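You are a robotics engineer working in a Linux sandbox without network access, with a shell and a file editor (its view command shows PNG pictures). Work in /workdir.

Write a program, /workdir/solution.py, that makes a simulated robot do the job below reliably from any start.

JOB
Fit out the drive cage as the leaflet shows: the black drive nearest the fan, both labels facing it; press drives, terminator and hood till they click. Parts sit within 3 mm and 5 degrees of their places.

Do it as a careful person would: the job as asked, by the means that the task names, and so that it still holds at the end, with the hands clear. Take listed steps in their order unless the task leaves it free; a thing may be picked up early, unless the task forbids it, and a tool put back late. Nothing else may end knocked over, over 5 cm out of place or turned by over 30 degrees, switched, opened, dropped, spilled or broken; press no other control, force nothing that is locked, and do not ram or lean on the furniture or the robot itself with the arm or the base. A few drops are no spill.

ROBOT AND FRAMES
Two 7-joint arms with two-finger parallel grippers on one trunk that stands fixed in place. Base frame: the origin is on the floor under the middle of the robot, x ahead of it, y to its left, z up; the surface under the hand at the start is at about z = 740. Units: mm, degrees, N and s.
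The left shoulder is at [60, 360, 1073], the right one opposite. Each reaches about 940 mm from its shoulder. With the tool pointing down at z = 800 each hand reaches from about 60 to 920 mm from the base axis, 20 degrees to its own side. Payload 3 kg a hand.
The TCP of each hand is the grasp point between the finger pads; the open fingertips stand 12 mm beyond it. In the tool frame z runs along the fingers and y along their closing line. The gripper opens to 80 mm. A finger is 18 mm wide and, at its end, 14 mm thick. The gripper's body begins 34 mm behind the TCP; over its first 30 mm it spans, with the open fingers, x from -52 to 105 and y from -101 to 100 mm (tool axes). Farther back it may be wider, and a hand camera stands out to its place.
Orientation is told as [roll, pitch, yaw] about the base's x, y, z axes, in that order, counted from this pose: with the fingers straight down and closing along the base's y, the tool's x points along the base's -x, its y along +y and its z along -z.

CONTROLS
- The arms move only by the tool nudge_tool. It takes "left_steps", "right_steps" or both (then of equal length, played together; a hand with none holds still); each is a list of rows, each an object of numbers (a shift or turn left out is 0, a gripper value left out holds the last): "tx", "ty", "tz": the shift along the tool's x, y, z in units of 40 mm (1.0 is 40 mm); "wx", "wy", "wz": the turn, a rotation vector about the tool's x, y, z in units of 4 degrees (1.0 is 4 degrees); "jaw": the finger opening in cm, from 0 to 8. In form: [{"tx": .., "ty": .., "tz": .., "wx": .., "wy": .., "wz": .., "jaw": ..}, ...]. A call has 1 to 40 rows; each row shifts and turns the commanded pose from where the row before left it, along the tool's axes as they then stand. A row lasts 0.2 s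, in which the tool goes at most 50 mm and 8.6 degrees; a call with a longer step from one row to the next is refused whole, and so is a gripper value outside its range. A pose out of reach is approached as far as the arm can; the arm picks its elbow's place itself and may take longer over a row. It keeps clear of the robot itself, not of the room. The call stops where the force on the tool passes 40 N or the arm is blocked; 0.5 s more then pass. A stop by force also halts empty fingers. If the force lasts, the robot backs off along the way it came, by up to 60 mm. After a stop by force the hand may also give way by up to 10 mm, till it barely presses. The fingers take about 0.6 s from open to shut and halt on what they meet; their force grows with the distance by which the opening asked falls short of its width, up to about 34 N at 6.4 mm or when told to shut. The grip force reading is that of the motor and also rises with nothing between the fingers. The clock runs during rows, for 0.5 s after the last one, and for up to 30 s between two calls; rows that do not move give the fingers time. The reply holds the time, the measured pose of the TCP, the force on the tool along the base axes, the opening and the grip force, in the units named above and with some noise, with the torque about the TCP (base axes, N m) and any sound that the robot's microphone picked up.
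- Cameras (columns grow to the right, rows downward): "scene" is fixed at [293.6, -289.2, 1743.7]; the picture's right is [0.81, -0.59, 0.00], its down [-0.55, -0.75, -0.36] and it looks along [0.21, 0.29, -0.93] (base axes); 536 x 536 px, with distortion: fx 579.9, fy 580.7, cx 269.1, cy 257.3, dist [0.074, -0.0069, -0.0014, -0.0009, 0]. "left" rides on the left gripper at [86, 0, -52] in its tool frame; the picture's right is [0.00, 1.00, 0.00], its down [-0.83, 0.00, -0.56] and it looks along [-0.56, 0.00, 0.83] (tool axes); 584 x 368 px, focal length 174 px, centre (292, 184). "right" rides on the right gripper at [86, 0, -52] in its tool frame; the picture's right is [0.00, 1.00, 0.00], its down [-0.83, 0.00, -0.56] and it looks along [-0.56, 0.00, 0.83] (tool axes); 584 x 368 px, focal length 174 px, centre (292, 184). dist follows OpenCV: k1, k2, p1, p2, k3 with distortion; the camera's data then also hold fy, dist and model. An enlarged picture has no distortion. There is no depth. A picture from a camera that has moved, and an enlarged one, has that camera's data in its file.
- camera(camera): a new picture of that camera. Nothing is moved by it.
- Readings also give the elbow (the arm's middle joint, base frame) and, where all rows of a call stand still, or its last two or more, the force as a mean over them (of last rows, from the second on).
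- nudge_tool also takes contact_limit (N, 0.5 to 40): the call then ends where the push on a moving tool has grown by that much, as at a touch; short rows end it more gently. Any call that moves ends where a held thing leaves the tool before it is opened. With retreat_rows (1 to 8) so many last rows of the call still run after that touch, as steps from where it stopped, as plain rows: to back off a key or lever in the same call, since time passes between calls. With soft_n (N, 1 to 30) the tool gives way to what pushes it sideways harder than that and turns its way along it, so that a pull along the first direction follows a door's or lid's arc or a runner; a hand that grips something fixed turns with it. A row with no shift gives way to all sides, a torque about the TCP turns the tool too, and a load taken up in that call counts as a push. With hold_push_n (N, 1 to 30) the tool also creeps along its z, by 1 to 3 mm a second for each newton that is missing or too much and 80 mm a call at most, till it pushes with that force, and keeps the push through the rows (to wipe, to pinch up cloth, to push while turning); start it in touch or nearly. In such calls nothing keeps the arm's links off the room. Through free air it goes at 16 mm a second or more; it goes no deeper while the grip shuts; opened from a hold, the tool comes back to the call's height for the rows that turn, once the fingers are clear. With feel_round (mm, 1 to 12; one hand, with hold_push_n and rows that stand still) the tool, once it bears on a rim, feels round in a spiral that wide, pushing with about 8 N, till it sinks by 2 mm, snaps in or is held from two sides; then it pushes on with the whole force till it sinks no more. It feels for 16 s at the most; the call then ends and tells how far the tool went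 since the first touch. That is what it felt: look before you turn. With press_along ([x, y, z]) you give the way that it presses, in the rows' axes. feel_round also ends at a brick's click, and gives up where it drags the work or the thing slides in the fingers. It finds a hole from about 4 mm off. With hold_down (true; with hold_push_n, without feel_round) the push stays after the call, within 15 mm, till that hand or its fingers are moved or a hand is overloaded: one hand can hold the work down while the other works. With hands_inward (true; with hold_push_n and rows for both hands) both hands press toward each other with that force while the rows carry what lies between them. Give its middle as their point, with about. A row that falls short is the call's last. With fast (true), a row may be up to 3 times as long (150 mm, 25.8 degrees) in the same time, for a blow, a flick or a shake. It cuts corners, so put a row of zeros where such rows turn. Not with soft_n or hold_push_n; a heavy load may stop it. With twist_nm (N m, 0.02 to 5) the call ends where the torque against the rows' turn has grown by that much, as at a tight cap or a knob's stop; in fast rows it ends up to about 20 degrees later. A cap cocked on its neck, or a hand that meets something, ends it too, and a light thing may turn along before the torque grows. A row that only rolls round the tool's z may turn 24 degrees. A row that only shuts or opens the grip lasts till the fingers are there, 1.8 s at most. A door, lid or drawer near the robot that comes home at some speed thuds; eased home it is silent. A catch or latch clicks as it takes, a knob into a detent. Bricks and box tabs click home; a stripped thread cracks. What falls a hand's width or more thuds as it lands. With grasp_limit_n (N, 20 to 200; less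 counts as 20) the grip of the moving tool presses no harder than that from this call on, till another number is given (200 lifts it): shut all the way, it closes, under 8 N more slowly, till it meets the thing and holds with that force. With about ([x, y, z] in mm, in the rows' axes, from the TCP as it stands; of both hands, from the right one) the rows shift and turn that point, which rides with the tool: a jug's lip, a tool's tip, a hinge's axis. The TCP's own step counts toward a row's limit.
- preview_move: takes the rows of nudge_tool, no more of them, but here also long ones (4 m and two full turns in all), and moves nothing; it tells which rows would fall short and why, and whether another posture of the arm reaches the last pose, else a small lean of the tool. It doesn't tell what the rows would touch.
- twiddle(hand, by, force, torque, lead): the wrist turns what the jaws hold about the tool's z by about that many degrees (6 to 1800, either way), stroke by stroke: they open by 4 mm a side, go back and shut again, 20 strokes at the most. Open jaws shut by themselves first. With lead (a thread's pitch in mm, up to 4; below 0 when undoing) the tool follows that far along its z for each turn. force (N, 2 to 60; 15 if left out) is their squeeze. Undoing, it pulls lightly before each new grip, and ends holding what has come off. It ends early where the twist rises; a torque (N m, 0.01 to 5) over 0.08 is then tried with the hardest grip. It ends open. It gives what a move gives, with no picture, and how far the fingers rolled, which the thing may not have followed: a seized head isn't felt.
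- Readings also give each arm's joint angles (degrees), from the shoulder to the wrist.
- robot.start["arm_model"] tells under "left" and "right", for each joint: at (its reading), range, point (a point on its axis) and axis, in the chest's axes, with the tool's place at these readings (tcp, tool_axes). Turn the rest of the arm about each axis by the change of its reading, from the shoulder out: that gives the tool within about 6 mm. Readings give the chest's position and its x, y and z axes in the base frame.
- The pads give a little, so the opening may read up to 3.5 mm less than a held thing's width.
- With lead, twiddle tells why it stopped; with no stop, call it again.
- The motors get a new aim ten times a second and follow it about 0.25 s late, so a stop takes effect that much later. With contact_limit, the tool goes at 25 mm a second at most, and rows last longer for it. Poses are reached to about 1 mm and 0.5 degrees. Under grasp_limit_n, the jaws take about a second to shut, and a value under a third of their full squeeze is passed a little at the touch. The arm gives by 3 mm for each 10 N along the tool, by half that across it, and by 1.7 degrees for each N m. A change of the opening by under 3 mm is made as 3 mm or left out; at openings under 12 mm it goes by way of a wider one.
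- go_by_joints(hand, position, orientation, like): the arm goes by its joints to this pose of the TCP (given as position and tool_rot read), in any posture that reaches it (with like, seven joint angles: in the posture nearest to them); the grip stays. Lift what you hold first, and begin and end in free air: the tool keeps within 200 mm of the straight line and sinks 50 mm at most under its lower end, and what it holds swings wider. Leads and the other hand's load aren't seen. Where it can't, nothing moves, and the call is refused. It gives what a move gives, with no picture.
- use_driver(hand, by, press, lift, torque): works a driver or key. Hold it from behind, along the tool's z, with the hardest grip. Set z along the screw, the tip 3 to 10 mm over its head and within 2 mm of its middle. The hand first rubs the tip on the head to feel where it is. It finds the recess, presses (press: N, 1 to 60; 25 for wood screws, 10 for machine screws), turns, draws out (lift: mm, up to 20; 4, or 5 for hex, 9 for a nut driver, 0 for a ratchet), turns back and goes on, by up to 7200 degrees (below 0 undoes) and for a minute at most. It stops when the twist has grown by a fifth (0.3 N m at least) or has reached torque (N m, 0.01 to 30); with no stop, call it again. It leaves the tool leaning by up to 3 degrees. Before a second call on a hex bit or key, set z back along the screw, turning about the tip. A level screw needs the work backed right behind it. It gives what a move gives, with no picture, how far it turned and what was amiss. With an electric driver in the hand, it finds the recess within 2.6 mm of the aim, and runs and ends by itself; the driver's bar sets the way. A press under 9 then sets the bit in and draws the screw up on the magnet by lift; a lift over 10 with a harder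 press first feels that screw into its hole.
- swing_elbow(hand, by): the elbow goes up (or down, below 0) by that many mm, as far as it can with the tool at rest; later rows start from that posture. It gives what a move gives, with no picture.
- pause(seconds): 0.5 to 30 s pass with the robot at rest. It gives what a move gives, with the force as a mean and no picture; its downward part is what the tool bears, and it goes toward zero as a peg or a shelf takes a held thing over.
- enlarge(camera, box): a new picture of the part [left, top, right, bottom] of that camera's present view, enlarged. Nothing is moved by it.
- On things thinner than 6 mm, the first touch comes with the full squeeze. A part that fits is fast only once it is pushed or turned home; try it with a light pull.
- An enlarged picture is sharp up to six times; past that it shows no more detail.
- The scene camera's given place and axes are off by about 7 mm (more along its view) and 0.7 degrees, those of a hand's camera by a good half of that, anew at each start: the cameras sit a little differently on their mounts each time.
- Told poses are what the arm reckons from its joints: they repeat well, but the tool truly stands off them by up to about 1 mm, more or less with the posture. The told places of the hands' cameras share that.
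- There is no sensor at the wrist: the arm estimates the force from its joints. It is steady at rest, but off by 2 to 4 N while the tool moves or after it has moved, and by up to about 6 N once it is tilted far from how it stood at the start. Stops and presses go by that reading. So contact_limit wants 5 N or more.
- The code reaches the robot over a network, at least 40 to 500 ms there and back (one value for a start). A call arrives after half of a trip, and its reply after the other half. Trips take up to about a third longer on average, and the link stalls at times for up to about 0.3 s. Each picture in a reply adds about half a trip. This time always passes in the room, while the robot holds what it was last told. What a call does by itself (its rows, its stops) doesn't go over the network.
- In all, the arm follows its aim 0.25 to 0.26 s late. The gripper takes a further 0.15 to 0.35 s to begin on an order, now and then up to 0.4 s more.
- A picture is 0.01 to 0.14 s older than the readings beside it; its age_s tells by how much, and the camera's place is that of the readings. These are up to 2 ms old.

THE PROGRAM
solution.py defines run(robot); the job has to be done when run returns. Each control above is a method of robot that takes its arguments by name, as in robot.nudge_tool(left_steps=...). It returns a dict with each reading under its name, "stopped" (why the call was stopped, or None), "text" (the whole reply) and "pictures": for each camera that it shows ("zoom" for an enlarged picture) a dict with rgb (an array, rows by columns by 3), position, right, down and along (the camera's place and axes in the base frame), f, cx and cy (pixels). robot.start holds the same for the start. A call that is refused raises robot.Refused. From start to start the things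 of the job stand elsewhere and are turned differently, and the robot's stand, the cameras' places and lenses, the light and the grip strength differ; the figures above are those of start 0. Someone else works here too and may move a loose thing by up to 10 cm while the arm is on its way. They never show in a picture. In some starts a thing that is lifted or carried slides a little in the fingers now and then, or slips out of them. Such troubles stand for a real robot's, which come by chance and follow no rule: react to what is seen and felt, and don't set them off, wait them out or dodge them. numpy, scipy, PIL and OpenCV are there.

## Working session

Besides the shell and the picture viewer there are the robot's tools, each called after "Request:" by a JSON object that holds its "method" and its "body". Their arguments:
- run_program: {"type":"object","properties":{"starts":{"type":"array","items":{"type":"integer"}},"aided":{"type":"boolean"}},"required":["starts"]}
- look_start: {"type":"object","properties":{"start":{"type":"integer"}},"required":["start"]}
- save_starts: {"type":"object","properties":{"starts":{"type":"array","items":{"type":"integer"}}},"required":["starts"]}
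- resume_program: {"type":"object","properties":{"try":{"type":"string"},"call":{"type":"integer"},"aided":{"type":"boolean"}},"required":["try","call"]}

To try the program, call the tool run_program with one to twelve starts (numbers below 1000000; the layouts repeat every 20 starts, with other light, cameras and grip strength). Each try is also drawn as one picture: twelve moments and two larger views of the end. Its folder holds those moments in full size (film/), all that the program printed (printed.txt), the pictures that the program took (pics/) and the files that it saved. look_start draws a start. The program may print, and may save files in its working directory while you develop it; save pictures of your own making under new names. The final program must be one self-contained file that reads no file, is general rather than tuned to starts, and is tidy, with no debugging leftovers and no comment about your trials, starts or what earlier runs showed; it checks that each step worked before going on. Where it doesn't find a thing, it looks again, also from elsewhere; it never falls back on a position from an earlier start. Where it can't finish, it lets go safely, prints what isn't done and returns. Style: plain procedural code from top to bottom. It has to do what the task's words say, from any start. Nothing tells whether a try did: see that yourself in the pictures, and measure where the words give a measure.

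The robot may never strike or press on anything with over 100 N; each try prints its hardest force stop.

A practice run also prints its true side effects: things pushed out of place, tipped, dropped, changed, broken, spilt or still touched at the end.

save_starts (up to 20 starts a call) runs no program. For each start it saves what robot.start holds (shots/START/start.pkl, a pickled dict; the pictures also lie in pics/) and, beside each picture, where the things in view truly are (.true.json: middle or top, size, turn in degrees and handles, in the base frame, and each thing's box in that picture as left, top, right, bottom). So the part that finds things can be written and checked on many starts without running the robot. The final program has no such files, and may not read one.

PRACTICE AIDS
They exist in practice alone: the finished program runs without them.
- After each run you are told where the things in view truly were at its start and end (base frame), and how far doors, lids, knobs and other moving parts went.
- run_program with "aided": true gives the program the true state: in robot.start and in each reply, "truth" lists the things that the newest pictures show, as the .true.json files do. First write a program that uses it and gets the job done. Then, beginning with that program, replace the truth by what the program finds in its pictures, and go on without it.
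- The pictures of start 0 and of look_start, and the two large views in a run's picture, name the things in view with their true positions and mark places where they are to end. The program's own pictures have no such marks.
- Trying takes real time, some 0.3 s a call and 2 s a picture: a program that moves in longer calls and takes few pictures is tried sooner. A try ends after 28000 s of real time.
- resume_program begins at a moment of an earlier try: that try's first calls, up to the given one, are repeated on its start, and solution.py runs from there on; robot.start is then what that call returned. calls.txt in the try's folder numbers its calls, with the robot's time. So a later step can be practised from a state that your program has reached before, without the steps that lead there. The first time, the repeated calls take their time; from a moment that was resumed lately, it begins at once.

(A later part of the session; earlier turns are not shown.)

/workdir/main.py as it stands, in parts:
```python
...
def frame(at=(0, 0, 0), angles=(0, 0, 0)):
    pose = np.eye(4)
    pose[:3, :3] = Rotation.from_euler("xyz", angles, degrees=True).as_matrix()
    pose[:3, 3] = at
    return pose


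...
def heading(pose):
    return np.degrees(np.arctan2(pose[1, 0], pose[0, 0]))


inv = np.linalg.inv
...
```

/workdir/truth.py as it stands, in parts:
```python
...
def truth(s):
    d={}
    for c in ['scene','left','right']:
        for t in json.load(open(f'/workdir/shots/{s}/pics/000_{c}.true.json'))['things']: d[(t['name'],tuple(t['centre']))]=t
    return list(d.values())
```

```bash
cd /workdir && cat p4_plan.py
```

```text
# -------------------------------------------------------------------------------------------- looking

SURE = .5  # the share of its edges that has to show for a thing to count as seen


def look(hand, points=None):
    """A picture from the hand's camera, enlarged to these points."""
    arm = ARMS[hand]
    zoom, middle = 1, arm["size"] / 2
    if points is not None:
        lens = dict(pose=tool(hand) @ arm["camera"] @ arm["mount"], f=arm["lens"]["f"],
                    centre=np.array([arm["lens"]["cx"], arm["lens"]["cy"]]))
        pixels = np.clip(project(lens, points), 0, arm["size"])
        zoom = np.clip((arm["size"] / (np.ptp(pixels, axis=0) + 16)).min(), 1, 5)
        middle = (pixels.min(0) + pixels.max(0)) / 2
    if zoom < 1.1:
        shot = call("camera", camera=hand)["pictures"][hand]
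    else:
        half = arm["size"] / zoom / 2
        middle = np.clip(middle, half, arm["size"] - half)
        shot = call("enlarge", camera=hand, box=np.r_[middle - half, middle + half].tolist())["pictures"]["zoom"]
    fingers = solid(finger_blocks(max(NOW[hand + "_width"], 0), 2))
    return prepare(shot, camera_pose(shot) @ arm["mount"], [(fingers, tool(hand))])


def scene_without(*names):
    """The shapes and poses of all other things, those in the hands too."""
    held = {arm["held"]: tool(hand) @ arm["grip"] for hand, arm in ARMS.items() if arm["held"]}
    return [(shape_of(name), pose) for name, pose in {**WORLD, **held}.items() if name not in names]


def riders(base):
    return [name for name in WORLD if BASE.get(name) == base]


def shift_base(base, pose):
    """Note a new pose of the cage or a holder; the parts on it go along."""
    for name in riders(base):
        WORLD[name] = standing(pose) @ inv(standing(WORLD[base])) @ WORLD[name]
    WORLD[base] = pose


def viewpoint(hand, target, span, yaw=0, pitch=0):
    """A tool pose above all things with the target `span` from the camera, clear of the fingers in the picture."""
    x, y, _ = target - ARMS[hand]["shoulder"]
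    pose = frame(angles=(0, pitch, np.degrees(np.arctan2(y, x)) + yaw)) @ DOWN
    pose = frame(target - carry(pose, ARMS[hand]["camera"][:3, 3] + span * np.array([-.35, 0, .94]))) @ pose
    return within_reach(hand, aloft(pose, load_of(hand)), 690)


def best_match(shape, guesses, picture, scene, spread):
    fits = [fit(shape, guess, [picture], scene, spread) for guess in guesses]
    return max(fits, key=lambda result: result[1], default=(None, 0))


def refine(name, guess, picture, likely, possible, axes=None):
    """Fit a thing within the likely doubt, or within a wider one if that explains the picture clearly better."""
    near = fit(shape_of(name), guess, [picture], scene_without(name), likely, axes)
    far = fit(shape_of(name), guess, [picture], scene_without(name), possible, axes)
    return far if far[1] > near[1] + .06 else near


def discover(hand, base, around, load):
    """Find the cage or a holder, with this load of parts, round a spot, from one standpoint after another."""
    shape = joined([(SHAPES[base], np.eye(4))] + [(shape_of(name), place) for name, place in load.items()])
    for shift, yaw in (((0, 0), 0), ((-40, 120), -25), ((-40, -120), 25), ((80, 0), 0)):
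        spot = np.r_[np.add(around[:2], shift), TABLE]
        travel(hand, viewpoint(hand, spot, 480, yaw), 80)
        scene, picture = scene_without(*WORLD), look(hand)
        pose, share = best_match(shape, search(shape, TABLE, picture, spot, 280, 6), picture, scene, (5, 5, 5, .6, .6, 2))
        if share > SURE - .1:
            pose, share = fit(shape, pose, [look(hand, carry(pose, shape["points"]))], scene, (3, 3, 3, .6, .6, 1))
            if share > SURE:
                return standing(pose)
    raise Trouble(f"the {base} was not found")


def base_stands(hand, base, picture):
    """Whether the cage or holder is where it was; if not, it is searched for."""
    pose, share = fit(SHAPES[base], standing(WORLD[base]), [picture], scene_without(base), (2.5, 2.5, .4, .15, .15, 1))
    if share < SURE - .05:
        load = {name: inv(WORLD[base]) @ WORLD[name] for name in riders(base)}
        pose = discover(hand, base, WORLD[base][:3, 3], load)
    shift_base(base, pose)
    return share >= SURE - .05


def part_stands(hand, name):
    """Whether a part is about where it was; if not, it is searched for."""
    before = WORLD[name]
    picture = look(hand, outline(name, before))
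    seen, share = refine(name, before, picture, (2, 2, .05, .05, .05, 2), (4, 4, 2, 3, 3, 3))
    if share < SURE:
        seek(hand, name)
        return False
    WORLD[name] = seen
    return gap_between(name, before, seen) < 8


def gap_between(name, first, second):
    return np.linalg.norm(outline(name, first) - outline(name, second), axis=1).max()


def calibrate(hand):
    """Find how the camera sits on the hand: seen from several sides, the cage has to stay in one place."""
    cage, views = WORLD["cage"], []
    for yaw, pitch in ((0, 15), (-55, 0), (-35, -30), (0, 0), (35, -30), (55, 0)):
        travel(hand, viewpoint(hand, carry(cage, (10, -20, 90)), 270, yaw, pitch))
        picture = look(hand, carry(cage, SHAPES["cage"]["points"]))
        seen, share = fit(SHAPES["cage"], cage, [picture], scene_without("cage"), (6, 6, 6, 1.5, 1.5, 1.5))
        if share > SURE:
            views.append((picture, seen))
    if len(views) < 4:
        raise Trouble("the cage did not show from enough sides")
    marks = SHAPES["cage"]["points"][::150]

    def misses(x):
        place = cage @ twist(x[6:])
        pixels = [project(picture, carry(seen, marks))
                  - project(dict(picture, pose=picture["pose"] @ twist(x[:6])), carry(place, marks))
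                  for picture, seen in views]
        return np.r_[np.ravel(pixels) / 1.5, x[:6] / (4, 4, 6, .6, .6, .6), x[8:11] / (.1, .03, .03)]

    result = least_squares(misses, np.zeros(12), loss="soft_l1")
    NOW["residual"] = np.sqrt((result.fun[:-9].reshape(len(views), -1) ** 2).mean(1))
    if NOW["residual"].max() > 1.3:
        raise Trouble("the views of the cage do not agree")
    ARMS[hand]["mount"] = ARMS[hand]["mount"] @ twist(result.x[:6])
    WORLD["cage"] = standing(cage @ twist(result.x[6:]))


def take_stock(hand, holder, around):
    """Find a holder and its parts."""
    stock = STOCK[holder]
    WORLD[holder] = discover(hand, holder, around, {name: place for name, place in stock.items() if name != "hood"})
    for name, place in stock.items():
        WORLD[name], BASE[name] = WORLD[holder] @ place, holder
    travel(hand, viewpoint(hand, carry(WORLD[holder], (0, 0, 70)), 340))
    picture = look(hand, np.concatenate([outline(name, WORLD[name]) for name in (holder, *stock)]))
    for name in stock:
        seen, share = fit(shape_of(name), WORLD[name], [picture], scene_without(name), (2, 2, .05, .05, .05, 2))
        if share < SURE + .05:
            seek(hand, name)
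        else:
            WORLD[name] = seen


def seek(hand, name, hints=()):
    """Search for a part round its last place, or round the first of the hinted poses, from one side after another."""
    shape, hints = shape_of(name), [*hints, WORLD[name]]
    spot = np.r_[hints[0][:2, 3], TABLE]
    for yaw, span in ((0, 400), (-45, 420), (45, 420), (0, 520)):
        travel(hand, viewpoint(hand, spot, span, yaw), 80)
        picture = look(hand, spot + np.array(list(itertools.product((-170, 170), (-170, 170), (0, 60)))))
        guesses = hints + search(shape, TABLE + 6 - shape["low"][2], picture, spot, 180, 10)
        pose, share = best_match(shape, guesses, picture, scene_without(name), (4, 4, 4, 3, 3, 3))
        if share > SURE - .05:
            pose, share = fit(shape, pose, [look(hand, outline(name, pose))], scene_without(name), (3, 3, 3, 3, 3, 3))
            if share > SURE + .05:
                WORLD[name] = pose
                return
    raise Trouble(f"the {name} was not found")


# ------------------------------------------------------------------------------------------- planning

# For each kind of part: the middle of its top, how far below that the fingertips may reach, and the ways to take
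# it, each as the yaw of the hand, the width between the pads and a penalty.
HANDLES = {
    "rail": ((-2, 0, 146), 17, ((90, 4, 0), (0, 26.8, 2))),
    "silver drive": ((0, 0, 147), 18, ((0, 26, 0),)),
    "black drive": ((0, 0, 147), 18, ((0, 26, 0),)),
    "fan": ((0, 0, 102), 19, ((90, 29.4, 0),)),
    "filter": ((0, 0, 102), 19, ((90, 29.6, 0),)),
    "terminator": ((0, 0, 30), 22, ((0, 47.4, 0), (90, 16, 0))),
    "hood": ((0, 0, 54), 17, ((0, 11.7, 0), (90, 56.7, 1))),
}
PLAY = 12  # how much wider than a part the fingers stand beside it


def strain(hand, pose):
    """How awkward a pose is for the arm; infinite where the arm cannot take it."""
    span, turn = posture(hand, pose)[2:]
    spare = 164 - abs(turn + 45)
    if span > 706 or span < 300 or spare < 14:
        return np.inf
    return (max(span - 660, 0) / 30) ** 2 + (max(45 - spare, 0) / 20) ** 2


def plan(name, start, goal):
    """The easiest way to bring a part from one pose to another, or None; the grip is its pose in the tool frame."""
    top, depth, ways = HANDLES[kind(name)]
    others = {other: pose for other, pose in WORLD.items() if other != name}
    options = []
    for (yaw, width, penalty), flip, pitch in itertools.product(ways, (0, 180), range(-40, 16, 5)):
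        lean = np.radians(abs(pitch))
        at = np.add(top, (0, 0, 12 * np.cos(lean) + 9 * np.sin(lean) - depth))
        grip = inv(frame(at, (0, pitch, yaw + flip)) @ DOWN)
        poses = [start @ inv(grip), goal @ inv(grip)]
        ends = [(pose, aloft(pose, (name, grip))) for pose in poses]
        for hand in ARMS:
            cost = penalty + abs(pitch) / 15 + (pitch / (12 if pitch > 0 else 25)) ** 2
            cost += sum(max(strain(hand, low), strain(hand, high)) for low, high in ends)
            options.append((dict(cost=cost, hand=hand, grip=grip, width=width), poses))
    for way, poses in sorted(options, key=lambda option: option[0]["cost"]):
        if way["cost"] < np.inf and all(clearance(way["hand"], pose, round(way["width"] + PLAY), others) > 1.2
                                        for pose in poses):
            return way
    return None


def cost_of(name, start, goal):
    return (plan(name, start, goal) or dict(cost=100))["cost"]
```

```bash
cd /workdir && cat p5_job.py
```

```text
# ------------------------------------------------------------------------------------------------ job

RAIL_SEATS = [frame((x, y, 20), (0, 0, 180 * (x > 0))) for x in (-51.1, 51.1) for y in (-25, 25)]
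SEATS = {"silver drive": frame((0, 25, 20)), "black drive": frame((0, -25, 20)), "fan": frame((0, -67.45, 44.7)),
         "filter": frame((0, -86.8, 44.7)), "terminator": frame((108.2, -87, 23.4)), "hood": frame((0, 0, 136.8))}
RISE = {"rail": 125, "silver drive": 146, "black drive": 146, "fan": 101, "filter": 101, "terminator": 7, "hood": 31}
CLICKS = ("silver drive", "black drive", "terminator", "hood")
RELAYS = {"fan": [frame((55, y, 9.6)) for y in (-13, -75)],
          "terminator": [frame((x, -50.3, 33.4), (0, 0, yaw)) for x in (52, 66) for yaw in (90, -90)]}


def approach(name, base, seat):
    """Bring open fingers to just above a part, in a way that suits its next seat."""
    for _ in range(6):
        way = plan(name, WORLD[name], WORLD[base] @ seat)
        if way is None:
            raise Trouble(f"no arm can bring the {name} to its place")
        hand, home = way["hand"], BASE[name]
        travel(hand, raised(WORLD[name] @ inv(way["grip"]), 45), way["width"] + PLAY)
        if not base_stands(hand, home, look(hand, outline(home, WORLD[home]))):
            continue
        if tool(hand)[2, 3] > (WORLD[name] @ inv(way["grip"]))[2, 3] + 65:
            if not part_stands(hand, name):
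                continue
            descend(hand, raised(WORLD[name] @ inv(way["grip"]), 45))
        if part_stands(hand, name):
            return way
    raise Trouble(f"the {name} does not stay in one place")


def pick(name, base, seat):
    """Take a part and lift it a little; gives the hand."""
    way = approach(name, base, seat)
    hand, grasp = way["hand"], WORLD[name] @ inv(way["grip"])
    move(hand, raised(grasp, 26))
    settle(hand, raised(grasp, 26), (0, 0, 0))
    if creep(hand, -26, 8):
        raise Trouble(f"the fingers met something beside the {name}")
    offset = untwist(inv(tool(hand)) @ grasp) * (1, 0, 1, 0, 1, 0)
    width = jaws(hand, 0)
    if not max(way["width"] - 4, 2) < width < way["width"] + 2:
        jaws(hand, way["width"] + PLAY)
        raise Trouble(f"the fingers missed the {name}")
    grip = twist(offset) @ way["grip"]
    ARMS[hand].update(held=name, grip=grip, taken=grip, width=width, goal=WORLD[base] @ seat,
                      origin=inv(WORLD[BASE[name]]) @ WORLD.pop(name))
    if creep(hand, 45, 15):
        creep(hand, grasp[2, 3] - tool(hand)[2, 3], 15)
        release(hand, BASE[name])
        raise Trouble(f"the {name} does not come free")
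    return hand


def measure(hand, base, seat):
    """Find the held part and the thing that is to take it in one picture; tells whether that thing has stayed."""
    arm = ARMS[hand]
    name, part = arm["held"], tool(hand) @ arm["taken"]
    mouth = outline(name, WORLD[base] @ seat)
    picture = look(hand, np.r_[outline(name, part), mouth + (25, 25, 0), mouth - (25, 25, 0)])
    seen, share = refine(name, part, picture, (.8, 1.2, .5, .3, .5, .5), (3, 1.2, 5, .3, 4, .5), tool(hand))
    if share < SURE - .05:
        raise Trouble(f"the {name} does not show in the hand")
    arm["grip"] = inv(tool(hand)) @ seen
    return base_stands(hand, base, picture)


def align(hand, base, seat):
    """Bring the held part to just above the mouth of its seat."""
    arm = ARMS[hand]
    name, over = arm["held"], raised(seat, RISE[kind(arm["held"])] + 6)
    for _ in range(6):
        if not measure(hand, base, seat):
            travel(hand, WORLD[base] @ over @ inv(arm["grip"]))
            continue
        goal = WORLD[base] @ over @ inv(arm["grip"])
        if posture(hand, goal)[2] > 712:
            raise Trouble(f"the {name}'s place is out of reach")
        miss = gap_between(name, goal @ arm["grip"], tool(hand) @ arm["grip"])
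        if tool(hand)[2, 3] > goal[2, 3] + 4:
            descend(hand, goal)
        elif miss > 1.2:
            move(hand, goal)
        if miss < 2.5:
            settle(hand, goal, arm["grip"][:3, 3])
            return
    raise Trouble(f"the {name} could not be lined up")


def height_left(hand, base, seat):
    return (tool(hand) @ ARMS[hand]["grip"] - WORLD[base] @ seat)[2, 3]


def sink(hand, base, seat):
    """Lower the held part as far as it goes; once it is in the mouth, a light catch gets another push."""
    for limit in (7, 8, 11):
        touched = creep(hand, -height_left(hand, base, seat) - 9, limit)
        if not touched or not 7 < height_left(hand, base, seat) < RISE[kind(ARMS[hand]["held"])] - 22:
            break
    return height_left(hand, base, seat) if touched else np.inf


def press(hand, clicks):
    """Press the held part home, harder and harder, and ease off again; tells whether it has clicked."""
    arm, slack = ARMS[hand], NOW[hand + "_force"][2] + 4
    for force in (22, 26, 30, 30):
        follow(hand, [arm["aim"]] * 12, hold_push_n=force, press_along=(-tool(hand)[2, :3]).tolist())
        if NOW["clicks"] > clicks:
            CLICKED.add(arm["held"])
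            break
    for _ in range(5):
        if NOW[hand + "_force"][2] > slack:
            follow(hand, [raised(arm["aim"], .3 * (NOW[hand + "_force"][2] - slack) + 1)] * 2)
    arm["aim"] = tool(hand)
    return NOW["clicks"] > clicks


def insert(hand, base, seat):
    """Put the held part into its seat, trying again a little aside where it catches."""
    arm, clicks = ARMS[hand], NOW["clicks"]
    name = arm["held"]
    latches = name in CLICKS and base == "cage"
    travel(hand, WORLD[base] @ seat @ inv(arm["grip"]))
    for offset in ((0, 0), (0, 0), (1, 0), (-1, 0), (0, 1), (0, -1)):
        align(hand, base, seat @ frame((*offset, 0)))
        top = arm["aim"]
        height = sink(hand, base, seat)
        if height < 9 and press(hand, clicks) if latches else height < 3.5:
            return
        if creep(hand, top[2, 3] - arm["aim"][2, 3], 14) and latches and height_left(hand, base, seat) < 2:
            CLICKED.add(name)
            return
    raise Trouble(f"the {name} does not go home")


def release(hand, base):
    arm = ARMS[hand]
    name, arm["held"] = arm["held"], None
    WORLD[name], BASE[name] = tool(hand) @ arm["grip"], base
    jaws(hand, arm["width"] + PLAY)
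    move(hand, raised(arm["aim"], 45), 10)


def seated(hand, name, seat):
    """Whether a part that has been let go is seen in its seat, from here or from a second standpoint."""
    for yaw in (None, -30, 30):
        top = outline(name, WORLD["cage"] @ seat)[1::2]
        if yaw is not None:
            travel(hand, viewpoint(hand, top.mean(0), 200, yaw))
        picture = look(hand, np.r_[top + (30, 30, 10), top - (30, 30, 40)])
        if base_stands(hand, "cage", picture):
            place = WORLD["cage"] @ seat
            seen, share = refine(name, place, picture, (.5, .5, .7, .2, .2, .7), (1.5, 1.5, 5, 1, 1, 2))
            if share > SURE - .05 and gap_between(name, seen, place) < 3:
                WORLD[name] = standing(WORLD["cage"]) @ seat
                return True
    return False


def put_back(hand):
    """Return the held part to where it was taken from, or at least set it down there."""
    arm = ARMS[hand]
    base = "cage" if arm["held"] in CLICKED else BASE[arm["held"]]
    if arm["held"] not in CLICKED:
        try:
            insert(hand, base, arm["origin"])
        except Trouble:
            if not arm["held"]:
                return
            travel(hand, WORLD[base] @ arm["origin"] @ inv(arm["grip"]))
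            creep(hand, -height_left(hand, base, arm["origin"]) - 25, 7)
    release(hand, base)


def recover():
    """Empty the hands, and find a part that has slipped out."""
    for hand, arm in ARMS.items():
        if arm["held"]:
            put_back(hand)
        if arm["lost"]:
            (name, pose), arm["lost"] = arm["lost"], None
            seek(hand, name, [standing(pose, TABLE - shape_of(name)["low"][2]), arm["goal"]])
            BASE[name] = min(("cage", *STOCK), key=lambda base: distance(SHAPES[base], carry(inv(WORLD[base]) @ WORLD[name], [(0, 0, 0)])))


def install(name, seat):
    if name in CLICKED:
        return
    if name == "hood":
        seat = min((seat, seat @ frame(angles=(0, 0, 180))), key=lambda s: cost_of(name, WORLD[name], WORLD["cage"] @ s))
    if name in RELAYS and plan(name, WORLD[name], WORLD["cage"] @ seat) is None:
        spot = min(RELAYS[name], key=lambda spot: cost_of(name, WORLD[name], WORLD["rail holder"] @ spot)
                   + cost_of(name, WORLD["rail holder"] @ spot, WORLD["cage"] @ seat))
        hand = pick(name, "rail holder", spot)
        insert(hand, "rail holder", spot)
        release(hand, "rail holder")
    hand = pick(name, "cage", seat)
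    insert(hand, "cage", seat)
    release(hand, "cage")
    if not seated(hand, name, seat):
        if name not in CLICKS:
            raise Trouble(f"the {name} does not sit in its place")
        print(f"the {name} has clicked, but it does not show clearly in its place")


def survey(hand, holder):
    """Find the cage, calibrate the hand's camera on it, and find the holder on that side."""
    WORLD["cage"] = discover(hand, "cage", (650, 0), {})
    calibrate(hand)
    take_stock(hand, holder, WORLD["cage"][:2, 3] + (-20, 280 * ARMS[hand]["side"]))


def persist(step, *arguments):
    """Do a step; after a trouble, start it afresh with empty hands."""
    for _ in range(3):
        try:
            return step(*arguments)
        except Trouble as trouble:
            print(f"{trouble}; trying again")
        recover()
    return step(*arguments)


def run(robot):
    wake(robot)
    rails = [f"rail {i}" for i in (1, 2, 3, 4)]
    to_do = rails + list(SEATS)
    try:
        for hand, arm in ARMS.items():
            move(hand, raised(arm["aim"], max(parking(hand)[2, 3] - arm["aim"][2, 3], 0)))
        persist(survey, "right", "drive holder")
        persist(survey, "left", "rail holder")
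        costs = np.array([[cost_of(name, WORLD[name], WORLD["cage"] @ seat) for seat in RAIL_SEATS] for name in rails])
        seats = {rails[i]: RAIL_SEATS[j] for i, j in zip(*linear_sum_assignment((costs + 1) ** 2))} | SEATS
        while to_do:
            persist(install, to_do[0], seats[to_do[0]])
            to_do.pop(0)
    except Trouble as trouble:
        print(f"Giving up: {trouble}.")
    try:
        for hand in ARMS:
            if ARMS[hand]["held"]:
                put_back(hand)
        for hand in ARMS:
            park(hand)
    except Trouble as trouble:
        print(f"The hands could not be cleared: {trouble}.")
    print(f"Not done: {', '.join(to_do)}." if to_do else "The cage is fitted out.")
```

```bash
cd /workdir && cat build.py debug.py hooks.py lg.py ov.py rp.py truth.py
```

```text
import sys
src=''.join(open(f'/workdir/{f}').read() for f in('p1_shapes.py','p2_vision.py','p3_motion.py','p4_plan.py','p5_job.py'))
open('/workdir/main.py','w').write(src)
open('/workdir/solution.py','w').write(src+(open('/workdir/debug.py').read() if sys.argv[1]=='dev' else ''))
compile(open('/workdir/solution.py').read(),'solution.py','exec')


# ================================================================== DEBUG HOOKS (dev builds only)
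import os, pickle, sys, time, traceback, copy
DBG = dict(n=0, calls=0, log=open("log.txt", "w"), fits=[], t0=time.time(), pics={}, mute=0)
np.set_printoptions(precision=2, suppress=True, linewidth=200)
def L(*a):
    print(f"[{DBG['calls']:3d} {NOW.get('time', 0):5.0f}]", *a, file=DBG["log"], flush=True)
_call, _fit, _look, _run = call, fit, look, run
def call(control, **k):
    try: r = _call(control, **k)
    except Trouble as e:
        DBG["calls"] += 1; L("REFUSED", e); raise
    DBG["calls"] += 1
    if control == "nudge_tool":
        h = "left" if "left_steps" in k else "right"
        extra = {x: r[x] for x in r if not x.startswith(("left", "right", "chest", "head", "stop")) and x not in ("time", "text", "pictures", "truth")}
        st = r["stopped"] or ""
        st = "TOUCH" if "as much as was asked" in st else "!!" + st[:260] if st else ""
        if st or extra or "hold_push_n" in k:
            L("  nudge", h, len(k[h + "_steps"]), k.get("contact_limit", "push%s" % k["hold_push_n"] if "hold_push_n" in k else ""), "F", r[h + "_force"], "w", r[h + "_width"], "z", r[h + "_position"][2], st, extra or "")
    return r
def look(hand, points=None):
    p = _look(hand, points); DBG["n"] += 1; p["n"] = DBG["n"]
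    DBG["pics"][p["n"]] = {k: v for k, v in p.items() if k not in ("slopes", "screen")} | dict(tool=tool(hand), width=NOW[hand + "_width"], hand=hand, truth=NOW.get("truth"), mount=ARMS[hand]["mount"])
    return p
def _name(shape):
    return next((k for k, s in SHAPES.items() if s is shape), "set")
def fit(shape, guess, pictures, scene, spread, axes=None):
    pose, share = _fit(shape, guess, pictures, scene, spread, axes)
    ax = axes if axes is not None else guess @ frame((shape["low"] + shape["high"]) / 2)
    who = sys._getframe(1).f_code.co_name
    if who == 'refine': who = sys._getframe(2).f_code.co_name
    if not DBG["mute"]:
        L(f"  fit#{len(DBG['fits'])} {who} {_name(shape)} pic{pictures[0].get('n')} f={pictures[0]['f']:.0f} share={share:.2f} d=", untwist(inv(ax) @ pose @ inv(guess) @ ax))
        DBG["fits"].append(dict(name=_name(shape), guess=guess, pose=pose, share=share, pics=[p.get("n") for p in pictures], scene=[(_name(s), p) for s, p in scene], spread=spread, axes=axes, who=who))
    return pose, share
def _trace(fname, show=lambda *a, **k: "", after=None, mute=0):
    f = globals()[fname]
    def g(*a, **k):
        if show is not None: L(fname, show(*a, **k))
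        DBG["mute"] += mute
        try: r = f(*a, **k)
        except Trouble as e:
            L("TROUBLE in", fname, e); raise
        finally: DBG["mute"] -= mute
        if after: L(" ", fname, "->", after(r, *a, **k))
        return r
    globals()[fname] = g
def _st(p): return np.r_[p[:3, 3], Rotation.from_matrix(p[:3, :3]).as_euler("xyz", degrees=True)]
exec(open("/workdir/hooks.py").read())
def run(robot):
    try:
        if os.path.exists("/workdir/RESUME"):
            globals()["robot"] = robot; exec(open("/workdir/RESUME").read(), globals())
        else:
            _run(robot)
    except Exception:
        L(traceback.format_exc()); print(traceback.format_exc()[-400:])
    finally:
        for p in DBG["pics"].values(): p["rgb"] = cv2.imencode(".png", p["rgb"])[1]
        pickle.dump(dict(pics=DBG["pics"], fits=DBG["fits"]), open("dbg.pkl", "wb"))
        L("end real", round(time.time() - DBG["t0"]), "clicks", NOW.get("clicks"))
        print("real s", round(time.time() - DBG["t0"]), "pics", DBG["n"], "clicks", NOW.get("clicks"))
def _snap(tag):
    pickle.dump(copy.deepcopy(dict(ARMS=ARMS, WORLD=WORLD, BASE=BASE, CLICKED=CLICKED, clicks=NOW["clicks"])), open(f"state_{DBG['calls']}.pkl", "wb")); return tag
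def _sag(h): return "sag", round(posture(h, tool(h))[0][2] - NOW[h + "_elbow"][2]), np.array(NOW[h + "_joint angles"]).round().astype(int).tolist()
_trace("best_match", None, lambda r, shape, g, *a, **k: (_name(shape), len(g), None if r[0] is None else _st(r[0]), round(float(r[1]), 2)), 1)
_trace("calibrate", lambda h: h, lambda r, h: (untwist(ARMS[h]["mount"]), _st(WORLD["cage"]), NOW.get("residual")))
_trace("take_stock", lambda h, n, a: n)
_trace("discover", lambda h, n, *a: n)
_trace("seek", lambda h, n, *a: n, lambda r, h, n, *a: _st(WORLD[n]))
_trace("put_back", lambda h: h)
_trace("install", lambda n, *a: _snap("=========== " + n))
_trace("pick", None, lambda h, n, *a: (h, "w", NOW[h + "_width"], "F", NOW[h + "_force"], _st(inv(ARMS[h]["grip"]) @ DOWN), *_sag(h)))
_trace("align", None, lambda r, h, b, s: (untwist(inv(WORLD[b] @ s) @ tool(h) @ ARMS[h]["grip"]), *_sag(h)))
_trace("insert", None, lambda r, h, b, s: untwist(inv(WORLD[b] @ s) @ tool(h) @ ARMS[h]["grip"]))
_trace("press", None, lambda r, h, *a: (untwist(inv(WORLD["cage"] @ SEATS[ARMS[h]["held"]]) @ tool(h) @ ARMS[h]["grip"]), NOW[h + "_force"]))
_trace("seated", None, lambda r, *a: r)
_trace("sink", None, lambda r, *a: round(r, 1))
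"""lg.py run: compact digest of logs"""
import sys,glob,re
for d in sorted(glob.glob(f'/workdir/runs/{sys.argv[1]}*')):
    L=open(d+'/log.txt').read().splitlines();print('##',d.split('/')[-1],L[-1][:60])
    out=[];cur=''
    for l in L:
        m=re.match(r'\[\s*(\d+)\s+(\d+)\]\s+(.*)',l)
        if not m:
            if 'Error' in l: out.append(l)
            continue
        n,t,x=m.groups()
        if '=====' in x: out.append(cur);cur=f"[{n}] {x.split('= ')[-1]}:"
        elif x.startswith('fit#'):
            k=re.match(r'fit#(\d+) (\S+) (.*) pic\d+ f=\d+ share=(\S+)',x)
            if float(k[4])<float(sys.argv[2] if len(sys.argv)>2 else .53): cur+=f" #{k[1]}:{k[2][:4]}:{k[3]}={k[4]}"
        elif x.startswith('pick ->'): cur+=' '+x[10].upper()
        elif x.startswith('sink'): cur+=' sink'+x[7:]
        elif x.startswith('nudge') and ' push' in x: cur+=' p'+x[x.index(' push')+5:][:2]
        elif x.startswith('press'): cur+=' z'+re.findall(r'-?\d+\.\d*',x)[2]
        elif x.startswith('seated'): cur+=' ok' if 'True' in x else ' NOTSEEN'
        elif x.startswith(('seek','discover','put_back')) and '->' not in x: cur+=f' <{x}@{n}>'
        elif x.startswith('calibrate ->'): cur+=' cal'+x[x.rindex('array(')+6:-2].replace(' ','')
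        elif x.startswith(('TROUBLE in install','TROUBLE in survey','REFUSED')): cur+=f' !{n}[{x[18:110]}]'
        elif '!!' in x: cur+=f" !!{n}[{x[x.index('!!')+2:][:110]}]"
        if "'heard'" in x: cur+=' *'+x[x.index("'heard'")+10:].split("'")[0]
    print('\n'.join(out+[cur]))
"""ov.py run fit-indices cols [scale]: overlay of logged fits"""
import pickle,sys,glob
from main import *
from mont import mont,gam
def load(run):
    d=glob.glob(f'/workdir/runs/{run}*')[0]
    return pickle.load(open(d+'/dbg.pkl','rb'))
def pic(D,n):
    p=D['pics'][n];shot=dict(rgb=cv2.imdecode(p['rgb'],1),f=p['f'],cx=p['centre'][0]+.5,cy=p['centre'][1]+.5)
    return dict(prepare(shot,p['pose'],[(solid(finger_blocks(max(p['width'],0),2)),p['tool'])]),n=n)
def scene(F): return [(SHAPES[n],p) for n,p in F['scene']]
def draw(pic,items,sc=1.5,text=''):
    im=cv2.resize(gam(pic['rgb'][:,:,::-1].copy()),None,fx=sc,fy=sc,interpolation=cv2.INTER_CUBIC)
    for shape,pose,scn in items:
        pts,px,n,step,w=edges_in(pic,shape,pose,scn)
        if not len(px): continue
        pl,st=matches(pic,px,n,step,5);ok=(st*np.exp(-.5*(pl/1.2)**2)).max(1)
        for p,o,ww in zip(px,ok,w):
            q=((p+.5)*sc-.5)
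            cv2.circle(im,(int(q[0]*16),int(q[1]*16)),int(5+12*ww),(0,255,0) if o>.4 else (255,0,255),-1,cv2.LINE_AA,4)
    im=cv2.rotate(im,cv2.ROTATE_180);cv2.putText(im,text,(5,18),0,0.55,(0,255,255),1);return im
if __name__=='__main__':
    D=load(sys.argv[1]);ims=[];sc=float(sys.argv[4]) if len(sys.argv)>4 else 1.5
    for g in eval(sys.argv[2]):
        if isinstance(g,str): ims.append(draw(pic(D,int(g)),[],sc,'pic'+g));continue
        Fs=[D['fits'][i] for i in np.atleast_1d(g)]
        for n in Fs[0]['pics']:
            ims.append(draw(pic(D,n),[(SHAPES[F['name']],F['pose'],scene(F)) for F in Fs if F['name']!='set'],sc,f"{g} pic{n} "+' '.join(f"{F['name']} {F['share']:.2f}" for F in Fs)))
    mont(ims,int(sys.argv[3]))
"""rp.py run indices [draw]: replay logged fits with the present code"""
from ov import *
np.set_printoptions(precision=2,suppress=True,linewidth=200)
if __name__=='__main__':
  D=load(sys.argv[1]);ims=[]
  for i in eval(sys.argv[2]):
    F=D['fits'][i]
    if F['name']=='set': continue
    sh=SHAPES[F['name']];P=[pic(D,n) for n in F['pics']]
    pose,share=fit(sh,F['guess'],P,scene(F),F['spread'],F['axes'])
    ax=F['axes'] if F['axes'] is not None else F['guess']@frame((sh['low']+sh['high'])/2)
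    d=lambda p:untwist(inv(ax)@p@inv(F['guess'])@ax)
    print(i,F['who'],F['name'],f"{F['share']:.2f}",d(F['pose']),f'-> {share:.2f}',d(pose))
    if len(sys.argv)>3: ims.append(draw(P[0],[(sh,pose,scene(F))],1.6,f'{i} {share:.2f}'))
  if ims: mont(ims,2)
import json,numpy as np
def truth(s):
    d={}
    for c in ['scene','left','right']:
        for t in json.load(open(f'/workdir/shots/{s}/pics/000_{c}.true.json'))['things']: d[(t['name'],tuple(t['centre']))]=t
    return list(d.values())
```

View /workdir/start0/pics/000_scene.png

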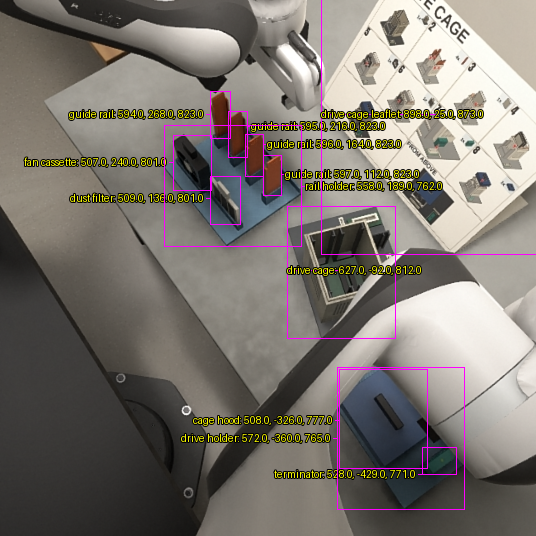

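```bash
cd /workdir; ls runs; ls runs/015*; nproc; python3 lg.py 015 | cut -c1-400
```

```text
002_start0
003_start0
004_start1
005_start17
006_start17
007_start10
007_start12
007_start14
007_start15
007_start2
007_start3
007_start5
007_start7
008_start0
009_start17
010_start0
010_start17
011_start0
012_start0
013_start0
013_start12
013_start5
013_start7
014_start0
015_start0
015_start12
015_start15
015_start19
015_start5
015_start7
runs/015_start0:
calls.txt
dbg.pkl
film
film.png
log.txt
pics
printed.txt
solution.py
state_109.pkl
state_131.pkl
state_159.pkl
state_196.pkl
state_223.pkl
state_248.pkl
state_356.pkl
state_44.pkl
state_66.pkl
state_88.pkl

runs/015_start12:
calls.txt
dbg.pkl
film
film.png
log.txt
pics
printed.txt
solution.py
state_146.pkl
state_171.pkl
state_199.pkl
state_227.pkl
state_279.pkl
state_304.pkl
state_351.pkl
state_370.pkl
state_47.pkl
state_72.pkl
state_95.pkl

runs/015_start15:
calls.txt
dbg.pkl
film
film.png
log.txt
pics
printed.txt
solution.py
state_120.pkl
state_143.pkl
state_204.pkl
state_233.pkl
state_262.pkl
state_286.pkl
state_312.pkl
state_344.pkl
state_50.pkl
state_74.pkl
state_96.pkl

runs/015_start19:
calls.txt
dbg.pkl
film
film.png
log.txt
pics
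printed.txt
solution.py
state_121.pkl
state_146.pkl
state_176.pkl
state_207.pkl
state_256.pkl
state_290.pkl
state_440.pkl
state_455.pkl
state_467.pkl
state_50.pkl
state_74.pkl
state_98.pkl

runs/015_start5:
calls.txt
dbg.pkl
film
film.png
log.txt
pics
printed.txt
solution.py
state_124.pkl
state_150.pkl
state_181.pkl
state_210.pkl
state_240.pkl
state_266.pkl
state_301.pkl
state_50.pkl
state_75.pkl
state_99.pkl

runs/015_start7:
calls.txt
dbg.pkl
film
film.png
log.txt
pics
printed.txt
solution.py
state_122.pkl
state_140.pkl
state_196.pkl
state_208.pkl
state_50.pkl
state_74.pkl
state_97.pkl
2
## 015_start0 [388   895] end real 782 clicks 4
 <discover cage@2> cal[0.21,0.07,0.21,0.36,0.12,0.16] <discover drive holder@18> <discover cage@23> cal[0.21,0.14,0.3,0.11,0.32,0.16] <discover rail holder@39>
[44] rail 1: L sink 0.1 ok
[66] rail 2: L sink -0.2 ok
[88] rail 3: L sink -0.5 ok
[109] rail 4: R sink -0.3 ok
[131] silver drive: R sink 1.3 p22 p26 *snap z0. ok
[159] black drive: R sink 0.9 p22 p26 *snap z-0.38 #102:seat:black drive=0.44 #103:seat:black drive=0.44 ok
[196] fan: R sink -0.2 ok
[223] filter: R sink 0.3 ok
[248] terminator: R sink -0.8 L sink 5.0 p22 p26 p30 p30 z3.49 sink 4.5 p22 p26 p30 p30 z3.19 sink 5.4 p22 p26 p30 p30 z3.19 sink 5.2 p22 p26 p30 p30 *snap z-0.53 ok
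[356] hood: R sink 0.2 p22 *snap z-1.14 ok
## 015_start12 [399   734] end real 664 clicks 4
 <discover cage@2> cal[0.13,0.12,0.21,0.07,0.06,0.11] <discover drive holder@18> #11:take:hood=0.16 <seek hood@23> <discover cage@26> cal[0.35,0.18,0.33,0.17,0.18,0.22] <discover rail holder@42>
[47] rail 1: L sink -0.2 ok
[72] rail 2: L sink -0.5 ok
[95] rail 3: R sink 87.4 sink 75.1 sink 3.0 ok
[146] rail 4: R sink -0.6 ok
[171] silver drive: R sink 0.7 p22 p26 *snap z-0.87 ok
[199] black drive: R #111:meas:black drive=0.25 #114:meas:black drive=0.26 sink 0.8 p22 p26 *snap z-1.45 ok
[227] fan: L sink 0.5 R sink 0.1 ok
[279] filter: R sink -0.0 ok
[304] terminator: R sink 5.2 p22 p26 p30 p30 z3.05 sink 4.7 p22 p26 p30 p30 *snap z-0.65 ok
[351] hood: R !!367[stopped in row 6 (right hand): the held thing left the tool; the commanded pose is now the measured one {'hear] *thud !367[ the hood slipped out of the fingers] <seek hood@367>
[370] hood: R #187:meas:hood=0.47 #190:meas:hood=0.41 sink 0.7 p22 *snap z-0.56 ok
## 015_start15 [373   673] end real 599 clicks 4
 <discover cage@2> cal[0.15,0.13,0.2,0.16,0.14,0.14] <discover drive holder@18> <seek terminator@23> <discover cage@26> cal[0.14,0.15,0.38,0.27,0.25,0.22] <discover rail holder@42> #25:take:fan=0.17 <seek fan@47>
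[50] rail 1: L sink 0.1 ok
[74] rail 2: L sink -0.2 ok
[96] rail 3: L sink -0.5 ok
[120] rail 4: L sink 0.5 ok
[143] silver drive: R !169[ the silver drive could not be lined up] <put_back right@169> #99:base:drive holder=0.50 sink 32.6 #105:base:drive holder=0.51 sink 32.7 #111:base:drive holder=0.52 sink 1.0
[204] silver drive: R sink 1.7 p22 *snap z0.38 ok
[233] black drive: R sink 1.8 p22 p26 *snap z0.05 ok
[262] fan: L sink -0.6 ok
[286] filter: R sink 0.2 ok
[312] terminator: R sink 5.1 p22 p26 p30 *snap z-0.95 ok
[344] hood: L sink 0.3 p22 *snap z-1.17 ok
## 015_start19 [482  1081] end real 951 clicks 2
 <discover cage@2> cal[0.23,0.24,0.44,0.09,0.43,0.27] <discover drive holder@18> #10:take:terminator=0.47 <seek terminator@23> #12:take:hood=0.20 <seek hood@26> <discover cage@29> cal[0.08,0.15,0.23,0.07,0.35,0.23] <discover rail holder@45>
[50] rail 1: L sink -0.5 ok
[74] rail 2: L sink -0.5 ok
[98] rail 3: R sink 0.1 #63:seat:rail=0.51 ok
[121] rail 4: R #69:base:cage=0.52 #72:base:cage=0.47 sink -0.4 #73:base:cage=0.52 ok
[146] silver drive: R #79:meas:silver drive=0.33 #82:meas:silver drive=0.28 sink 1.1 p22 p26 *snap z-0.67 ok
[176] black drive: R sink 0.9 p22 p26 p30 *snap z-0.51 #98:seat:black drive=0.46 #99:seat:black drive=0.46 ok
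[207] fan: L sink 0.3 R sink -0.4 #122:base:cage=0.50 ok
[256] filter: R #130:meas:filter=0.50 #133:meas:filter=0.47 sink 3.0 #136:base:cage=0.00 <discover cage@284> ok
[290] terminator: #141:base:drive holder=0.50 R sink 4.6 p22 p26 p30 p30 z2.96 sink 4.8 p22 p26 p30 p30 z3.36 sink 5.2 p22 p26 p30 p30 z3.65 sink 6.4 p22 p26 p30 p30 z4.4 sink 4.9 p22 p26 p30 p30 z3.12 sink 5.1 p22 p26 p30 p30 z4.3 !391[ the terminator does not go home] <put_back right@391> sink 8.0 sink 8.1 sink 8.0 sink 8.2 sink 7.9 sink 8.1
[440] terminator: #203:base:drive holder=0.49 #204:part:terminator=0.15 #205:part:terminator=0.24 <seek terminator@444> #206:seek:terminator=0.37 #207:seek:terminator=0.23 #208:seek:terminator=0.34 !455[ the terminator was not found]
[455] terminator: #209:base:drive holder=0.48 #210:part:terminator=0.15 #211:part:terminator=0.31 <seek terminator@458> #212:seek:terminator=0.34 !467[ the terminator was not found]
[467] terminator: #213:base:drive holder=0.50 #214:part:terminator=0.16 #215:part:terminator=0.26 <seek terminator@470> #216:seek:terminator=0.44 #217:seek:terminator=0.37 #218:seek:terminator=0.36 !481[ the terminator was not found]
## 015_start5 [302   614] end real 550 clicks 3
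 <discover cage@2> cal[0.37,0.25,0.17,0.34,0.15,0.15] <discover drive holder@18> #10:take:terminator=0.46 <seek terminator@23> #12:take:hood=0.12 <seek hood@26> <discover cage@29> cal[0.13,0.27,0.42,0.22,0.25,0.15] <discover rail holder@45>
[50] rail 1: L sink 0.2 ok
[75] rail 2: L sink 0.0 ok
[99] rail 3: R sink -0.2 ok
[124] rail 4: R sink -0.2 ok
[150] silver drive: R sink 1.0 p22 p26 *snap z-0.3 ok
[181] black drive: R sink 1.3 p22 p26 *snap z-0.18 #107:seat:black drive=0.51 #108:seat:black drive=0.51 ok
[210] fan: R sink 5.1 sink 0.3 ok
[240] filter: R sink -0.0 ok
[266] terminator: #141:part:terminator=0.19 R sink 5.0 p22 p26 p30 *snap z-1.05 ok
[301] hood: !301[ no arm can bring the hood to its place]
[301] hood: !301[ no arm can bring the hood to its place]
[301] hood: !301[ no arm can bring the hood to its place]
[301] hood: !301[ no arm can bring the hood to its place]
## 015_start7 [221   362] end real 339 clicks 0
 <discover cage@2> cal[0.17,0.15,0.19,0.14,0.16,0.01] <discover drive holder@18> #11:take:hood=0.15 <seek hood@23> <discover cage@26> cal[0.3,0.23,0.36,0.15,0.65,0.55] <discover rail holder@42> #25:take:fan=0.18 <seek fan@47>
[50] rail 1: L sink 0.2 ok
[74] rail 2: L sink -0.0 ok
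[97] rail 3: L sink 0.4 ok
[122] rail 4: L !!134[stopped in row 15 (left hand): the held thing left the tool; the commanded pose is now the measured one {'hear] *thud !134[ the rail 4 slipped out of the fingers] <seek rail 4@134> #67:seek:rail=0.35
[140] rail 4: #74:part:rail=0.49 R !169[ the rail 4 could not be lined up] <put_back right@169> #96:meas:rail=0.50 sink 83.6 #111:meas:rail=0.51
[196] rail 4: #118:part:rail=0.10 #119:part:rail=0.11 <seek rail 4@199> #120:seek:rail=0.00 !208[ the rail 4 was not found]
[208] rail 4: #122:part:rail=0.10 #123:part:rail=0.12 <seek rail 4@211> #124:seek:rail=0.39 !220[ the rail 4 was not found]
```

```bash
cd /workdir && cat > t2.py <<'E'
from truth import truth
from main import *
np.set_printoptions(precision=0,suppress=True,linewidth=220)
print(truth(0)[0])
for s in range(20):
    T=truth(s); d={}
    for t in T: d.setdefault(t['name'],[]).append(t)
    def P(t): 
        k=[x for x in t if 'turn' in x or 'yaw' in x][0]
        return frame(t['centre'],(0,0,t[k]))
    out=f"{s:2d} "
    for h,names in (('drive holder',['cage hood','terminator','black drive','silver drive']),('rail holder',['fan cassette','dust filter'])):
        H=P(d[h][0]); out+=f"| {h[:1]} {H[:2,3]} {heading(H):.0f} "
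        for n in d:
            if any(n.startswith(x[:5]) or x in n for x in names) and 'cage leaf' not in n and n!='drive cage' and 'holder' not in n:
                r=inv(H)@P(d[n][0]); out+=f"{n.split()[-1][:4]} {r[:2,3]} {heading(r):.0f} "
    print(out, '| cage', P(d['drive cage'][0])[:2,3], round(heading(P(d['drive cage'][0]))))
print(sorted(d))
E
python3 t2.py
```

```text
{'name': 'drive cage', 'centre': [627.0, -92.0, 812.0], 'size': [220.0, 178.0, 145.0], 'yaw': 69.0, 'tilt': 0, 'foot_top_z': [740.0, 885.0], 'box': [336, 94, 476, 191]}
 0 | d [ 572. -360.] -93 driv [-29.  84.] -0 driv [-30.  24.] -0 term [ 71. -40.] -0 hood [-31. -66.] -0 | r [558. 189.] -89 cass [-52. -50.] -0 filt [ 52. -50.] -0  | cage [627. -92.] 69
 1 | d [ 665. -336.] -79 driv [-30.  84.] -0 driv [-30.  24.] -0 term [ 73. -40.] -0 hood [-68. -97.] -0 | r [667. 194.] -97 cass [-51. -51.] -0 filt [ 52. -50.] -0  | cage [674. -81.] -91
 2 | d [ 653. -373.] -97 driv [-29.  84.] -0 driv [-30.  25.] -0 term [ 72. -39.] -0 hood [ -25. -121.] 169 | r [670. 140.] -90 cass [-52. -50.] 0 filt [ 52. -50.] 0  | cage [693. -99.] -84Traceback (most recent call last):
  File "/workdir/t2.py", line 13, in <module>
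    H=P(d[h][0]); out+=f"| {h[:1]} {H[:2,3]} {heading(H):.0f} "
        ~^^^
KeyError: 'rail holder'
```

```bash
cd /workdir && sed -i 's/        H=P(d\[h\]\[0\]); out/        if h not in d: continue\n        H=P(d[h][0]); out/' t2.py && python3 t2.py
```

```text
{'name': 'drive cage', 'centre': [627.0, -92.0, 812.0], 'size': [220.0, 178.0, 145.0], 'yaw': 69.0, 'tilt': 0, 'foot_top_z': [740.0, 885.0], 'box': [336, 94, 476, 191]}
 0 | d [ 572. -360.] -93 driv [-29.  84.] -0 driv [-30.  24.] -0 term [ 71. -40.] -0 hood [-31. -66.] -0 | r [558. 189.] -89 cass [-52. -50.] -0 filt [ 52. -50.] -0  | cage [627. -92.] 69
 1 | d [ 665. -336.] -79 driv [-30.  84.] -0 driv [-30.  24.] -0 term [ 73. -40.] -0 hood [-68. -97.] -0 | r [667. 194.] -97 cass [-51. -51.] -0 filt [ 52. -50.] -0  | cage [674. -81.] -91
 2 | d [ 653. -373.] -97 driv [-29.  84.] -0 driv [-30.  25.] -0 term [ 72. -39.] -0 hood [ -25. -121.] 169 | r [670. 140.] -90 cass [-52. -50.] 0 filt [ 52. -50.] 0  | cage [693. -99.] -84
 3 | d [ 693. -238.] -85 driv [-31.  84.] -0 driv [-30.  24.] -0 term [ 73. -39.] -0 hood [-30. -66.] -0  | cage [727.  29.] 74
 4 | d [ 559. -380.] -95 driv [-30.  84.] 0 driv [-30.  23.] 0 term [ 73. -40.] 0 hood [ -29. -101.] 108 | r [553. 140.] -91 cass [-53. -50.] 0 filt [ 51. -50.] 0  | cage [ 574. -129.] -163
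 5 | d [ 725. -412.] -86 driv [-30.  83.] -0 driv [-30.  24.] -0 term [ 72. -40.] -0 hood [-40. -93.] -169 | r [712. 142.] -92 cass [-52. -50.] 0 filt [ 52. -50.] 0  | cage [ 759. -144.] -12
 6 | d [ 551. -288.] -90 driv [-30.  85.] 0 driv [-30.  25.] 0 term [ 72. -40.] 0 hood [-31. -65.] 0 | r [543. 246.] -100 cass [-52. -50.] 0 filt [ 52. -51.] 0  | cage [605. -65.] -7
 7 | d [ 582. -309.] -85 driv [-30.  84.] -0 driv [-30.  25.] -0 term [ 72. -39.] -0 hood [ -58. -119.] -100 | r [570. 240.] -90 cass [-22. -89.] -168 filt [ 52. -50.] 0  | cage [580. -42.] -99
 8 | d [ 601. -339.] -90 driv [-31.  84.] 0 driv [-31.  24.] 0 term [ 72. -39.] 0 hood [-36. -86.] -159  | cage [652. -72.] -78
 9 | d [ 568. -257.] -86 driv [-30.  84.] -0 driv [-30.  24.] -0 term [ 72. -39.] -0 hood [-17. -67.] -179 | r [556. 287.] -85 cass [-52. -51.] -0 filt [ 53. -50.] -0  | cage [619.  10.] 158
10 | d [ 636. -183.] -85 driv [-30.  85.] -0 driv [-30.  25.] -0 term [ 72. -39.] -0 hood [ -76. -102.] -90 | r [601. 339.] -83 cass [-51. -50.] 0 filt [ 52. -51.] 0  | cage [621.  80.] -101
11 | d [ 599. -346.] -93 driv [-30.  85.] -0 driv [-30.  24.] -0 term [ 72. -39.] -0 hood [-30. -66.] -0 | r [610. 145.] -94 cass [-52. -51.] 0 filt [ 53. -50.] 0  | cage [682. -85.] 8
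12 | d [ 660. -350.] -87 driv [-30.  85.] -0 driv [-31.  25.] -0 term [ 71. -40.] -0 hood [-36. -99.] -112  | cage [712. -90.] 119
13 | d [ 572. -211.] -85 driv [-31.  84.] -0 driv [-30.  24.] -0 term [ 72. -39.] -0 hood [ -29. -124.] -33 | r [534. 348.] -102 cass [-52. -50.] -0 filt [ 52. -50.] -0  | cage [585.  55.] 94
14 | d [ 568. -357.] -88 driv [-30.  83.] 0 driv [-30.  24.] 0 term [ 72. -41.] 0 hood [ -60. -121.] 141 | r [547. 193.] -92 cass [-51. -50.] 0 filt [ 53. -49.] 0  | cage [579. -59.] 164
15 | d [ 580. -245.] -83 driv [-29.  84.] 0 driv [-29.  24.] 0 term [ 72. -41.] 0 hood [-30. -66.] 0 | r [555. 299.] -110 cass [-69. -16.] -172 filt [ 51. -50.] 0  | cage [590.  28.] -19
16 | d [ 524. -306.] -85 driv [-30.  84.] -0 driv [-30.  24.] -0 term [ 73. -39.] -0 hood [-29. -67.] -0 | r [516. 234.] -93 cass [-51. -51.] -0 filt [ 53. -50.] -0  | cage [559. -38.] 122
17 | d [ 532. -364.] -93 driv [-29.  85.] -0 driv [-30.  24.] -0 term [ 72. -39.] -0 hood [ -79. -100.] -88 | r [499. 193.] -92 cass [-52. -50.] 0 filt [ 52. -50.] 0  | cage [541. -72.] -98
18 | d [ 580. -300.] -91 driv [-30.  83.] 0 driv [-30.  23.] 0 term [ 72. -41.] 0 hood [ -20. -134.] -6 | r [535. 240.] -99 cass [-53. -51.] -0 filt [ 52. -51.] -0  | cage [612. -24.] 156
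19 | d [ 655. -346.] -94 driv [-30.  84.] 0 driv [-30.  24.] 0 term [ 72. -40.] 0 hood [ -17. -104.] -79 | r [639. 200.] -103 cass [-52. -50.] -0 filt [ 52. -49.] -0  | cage [698. -92.] 104
['black disk drive', 'cage hood', 'drive cage', 'drive holder', 'dust filter', 'fan cassette', 'guide rail', 'rail holder', 'silver disk drive', 'terminator']
```

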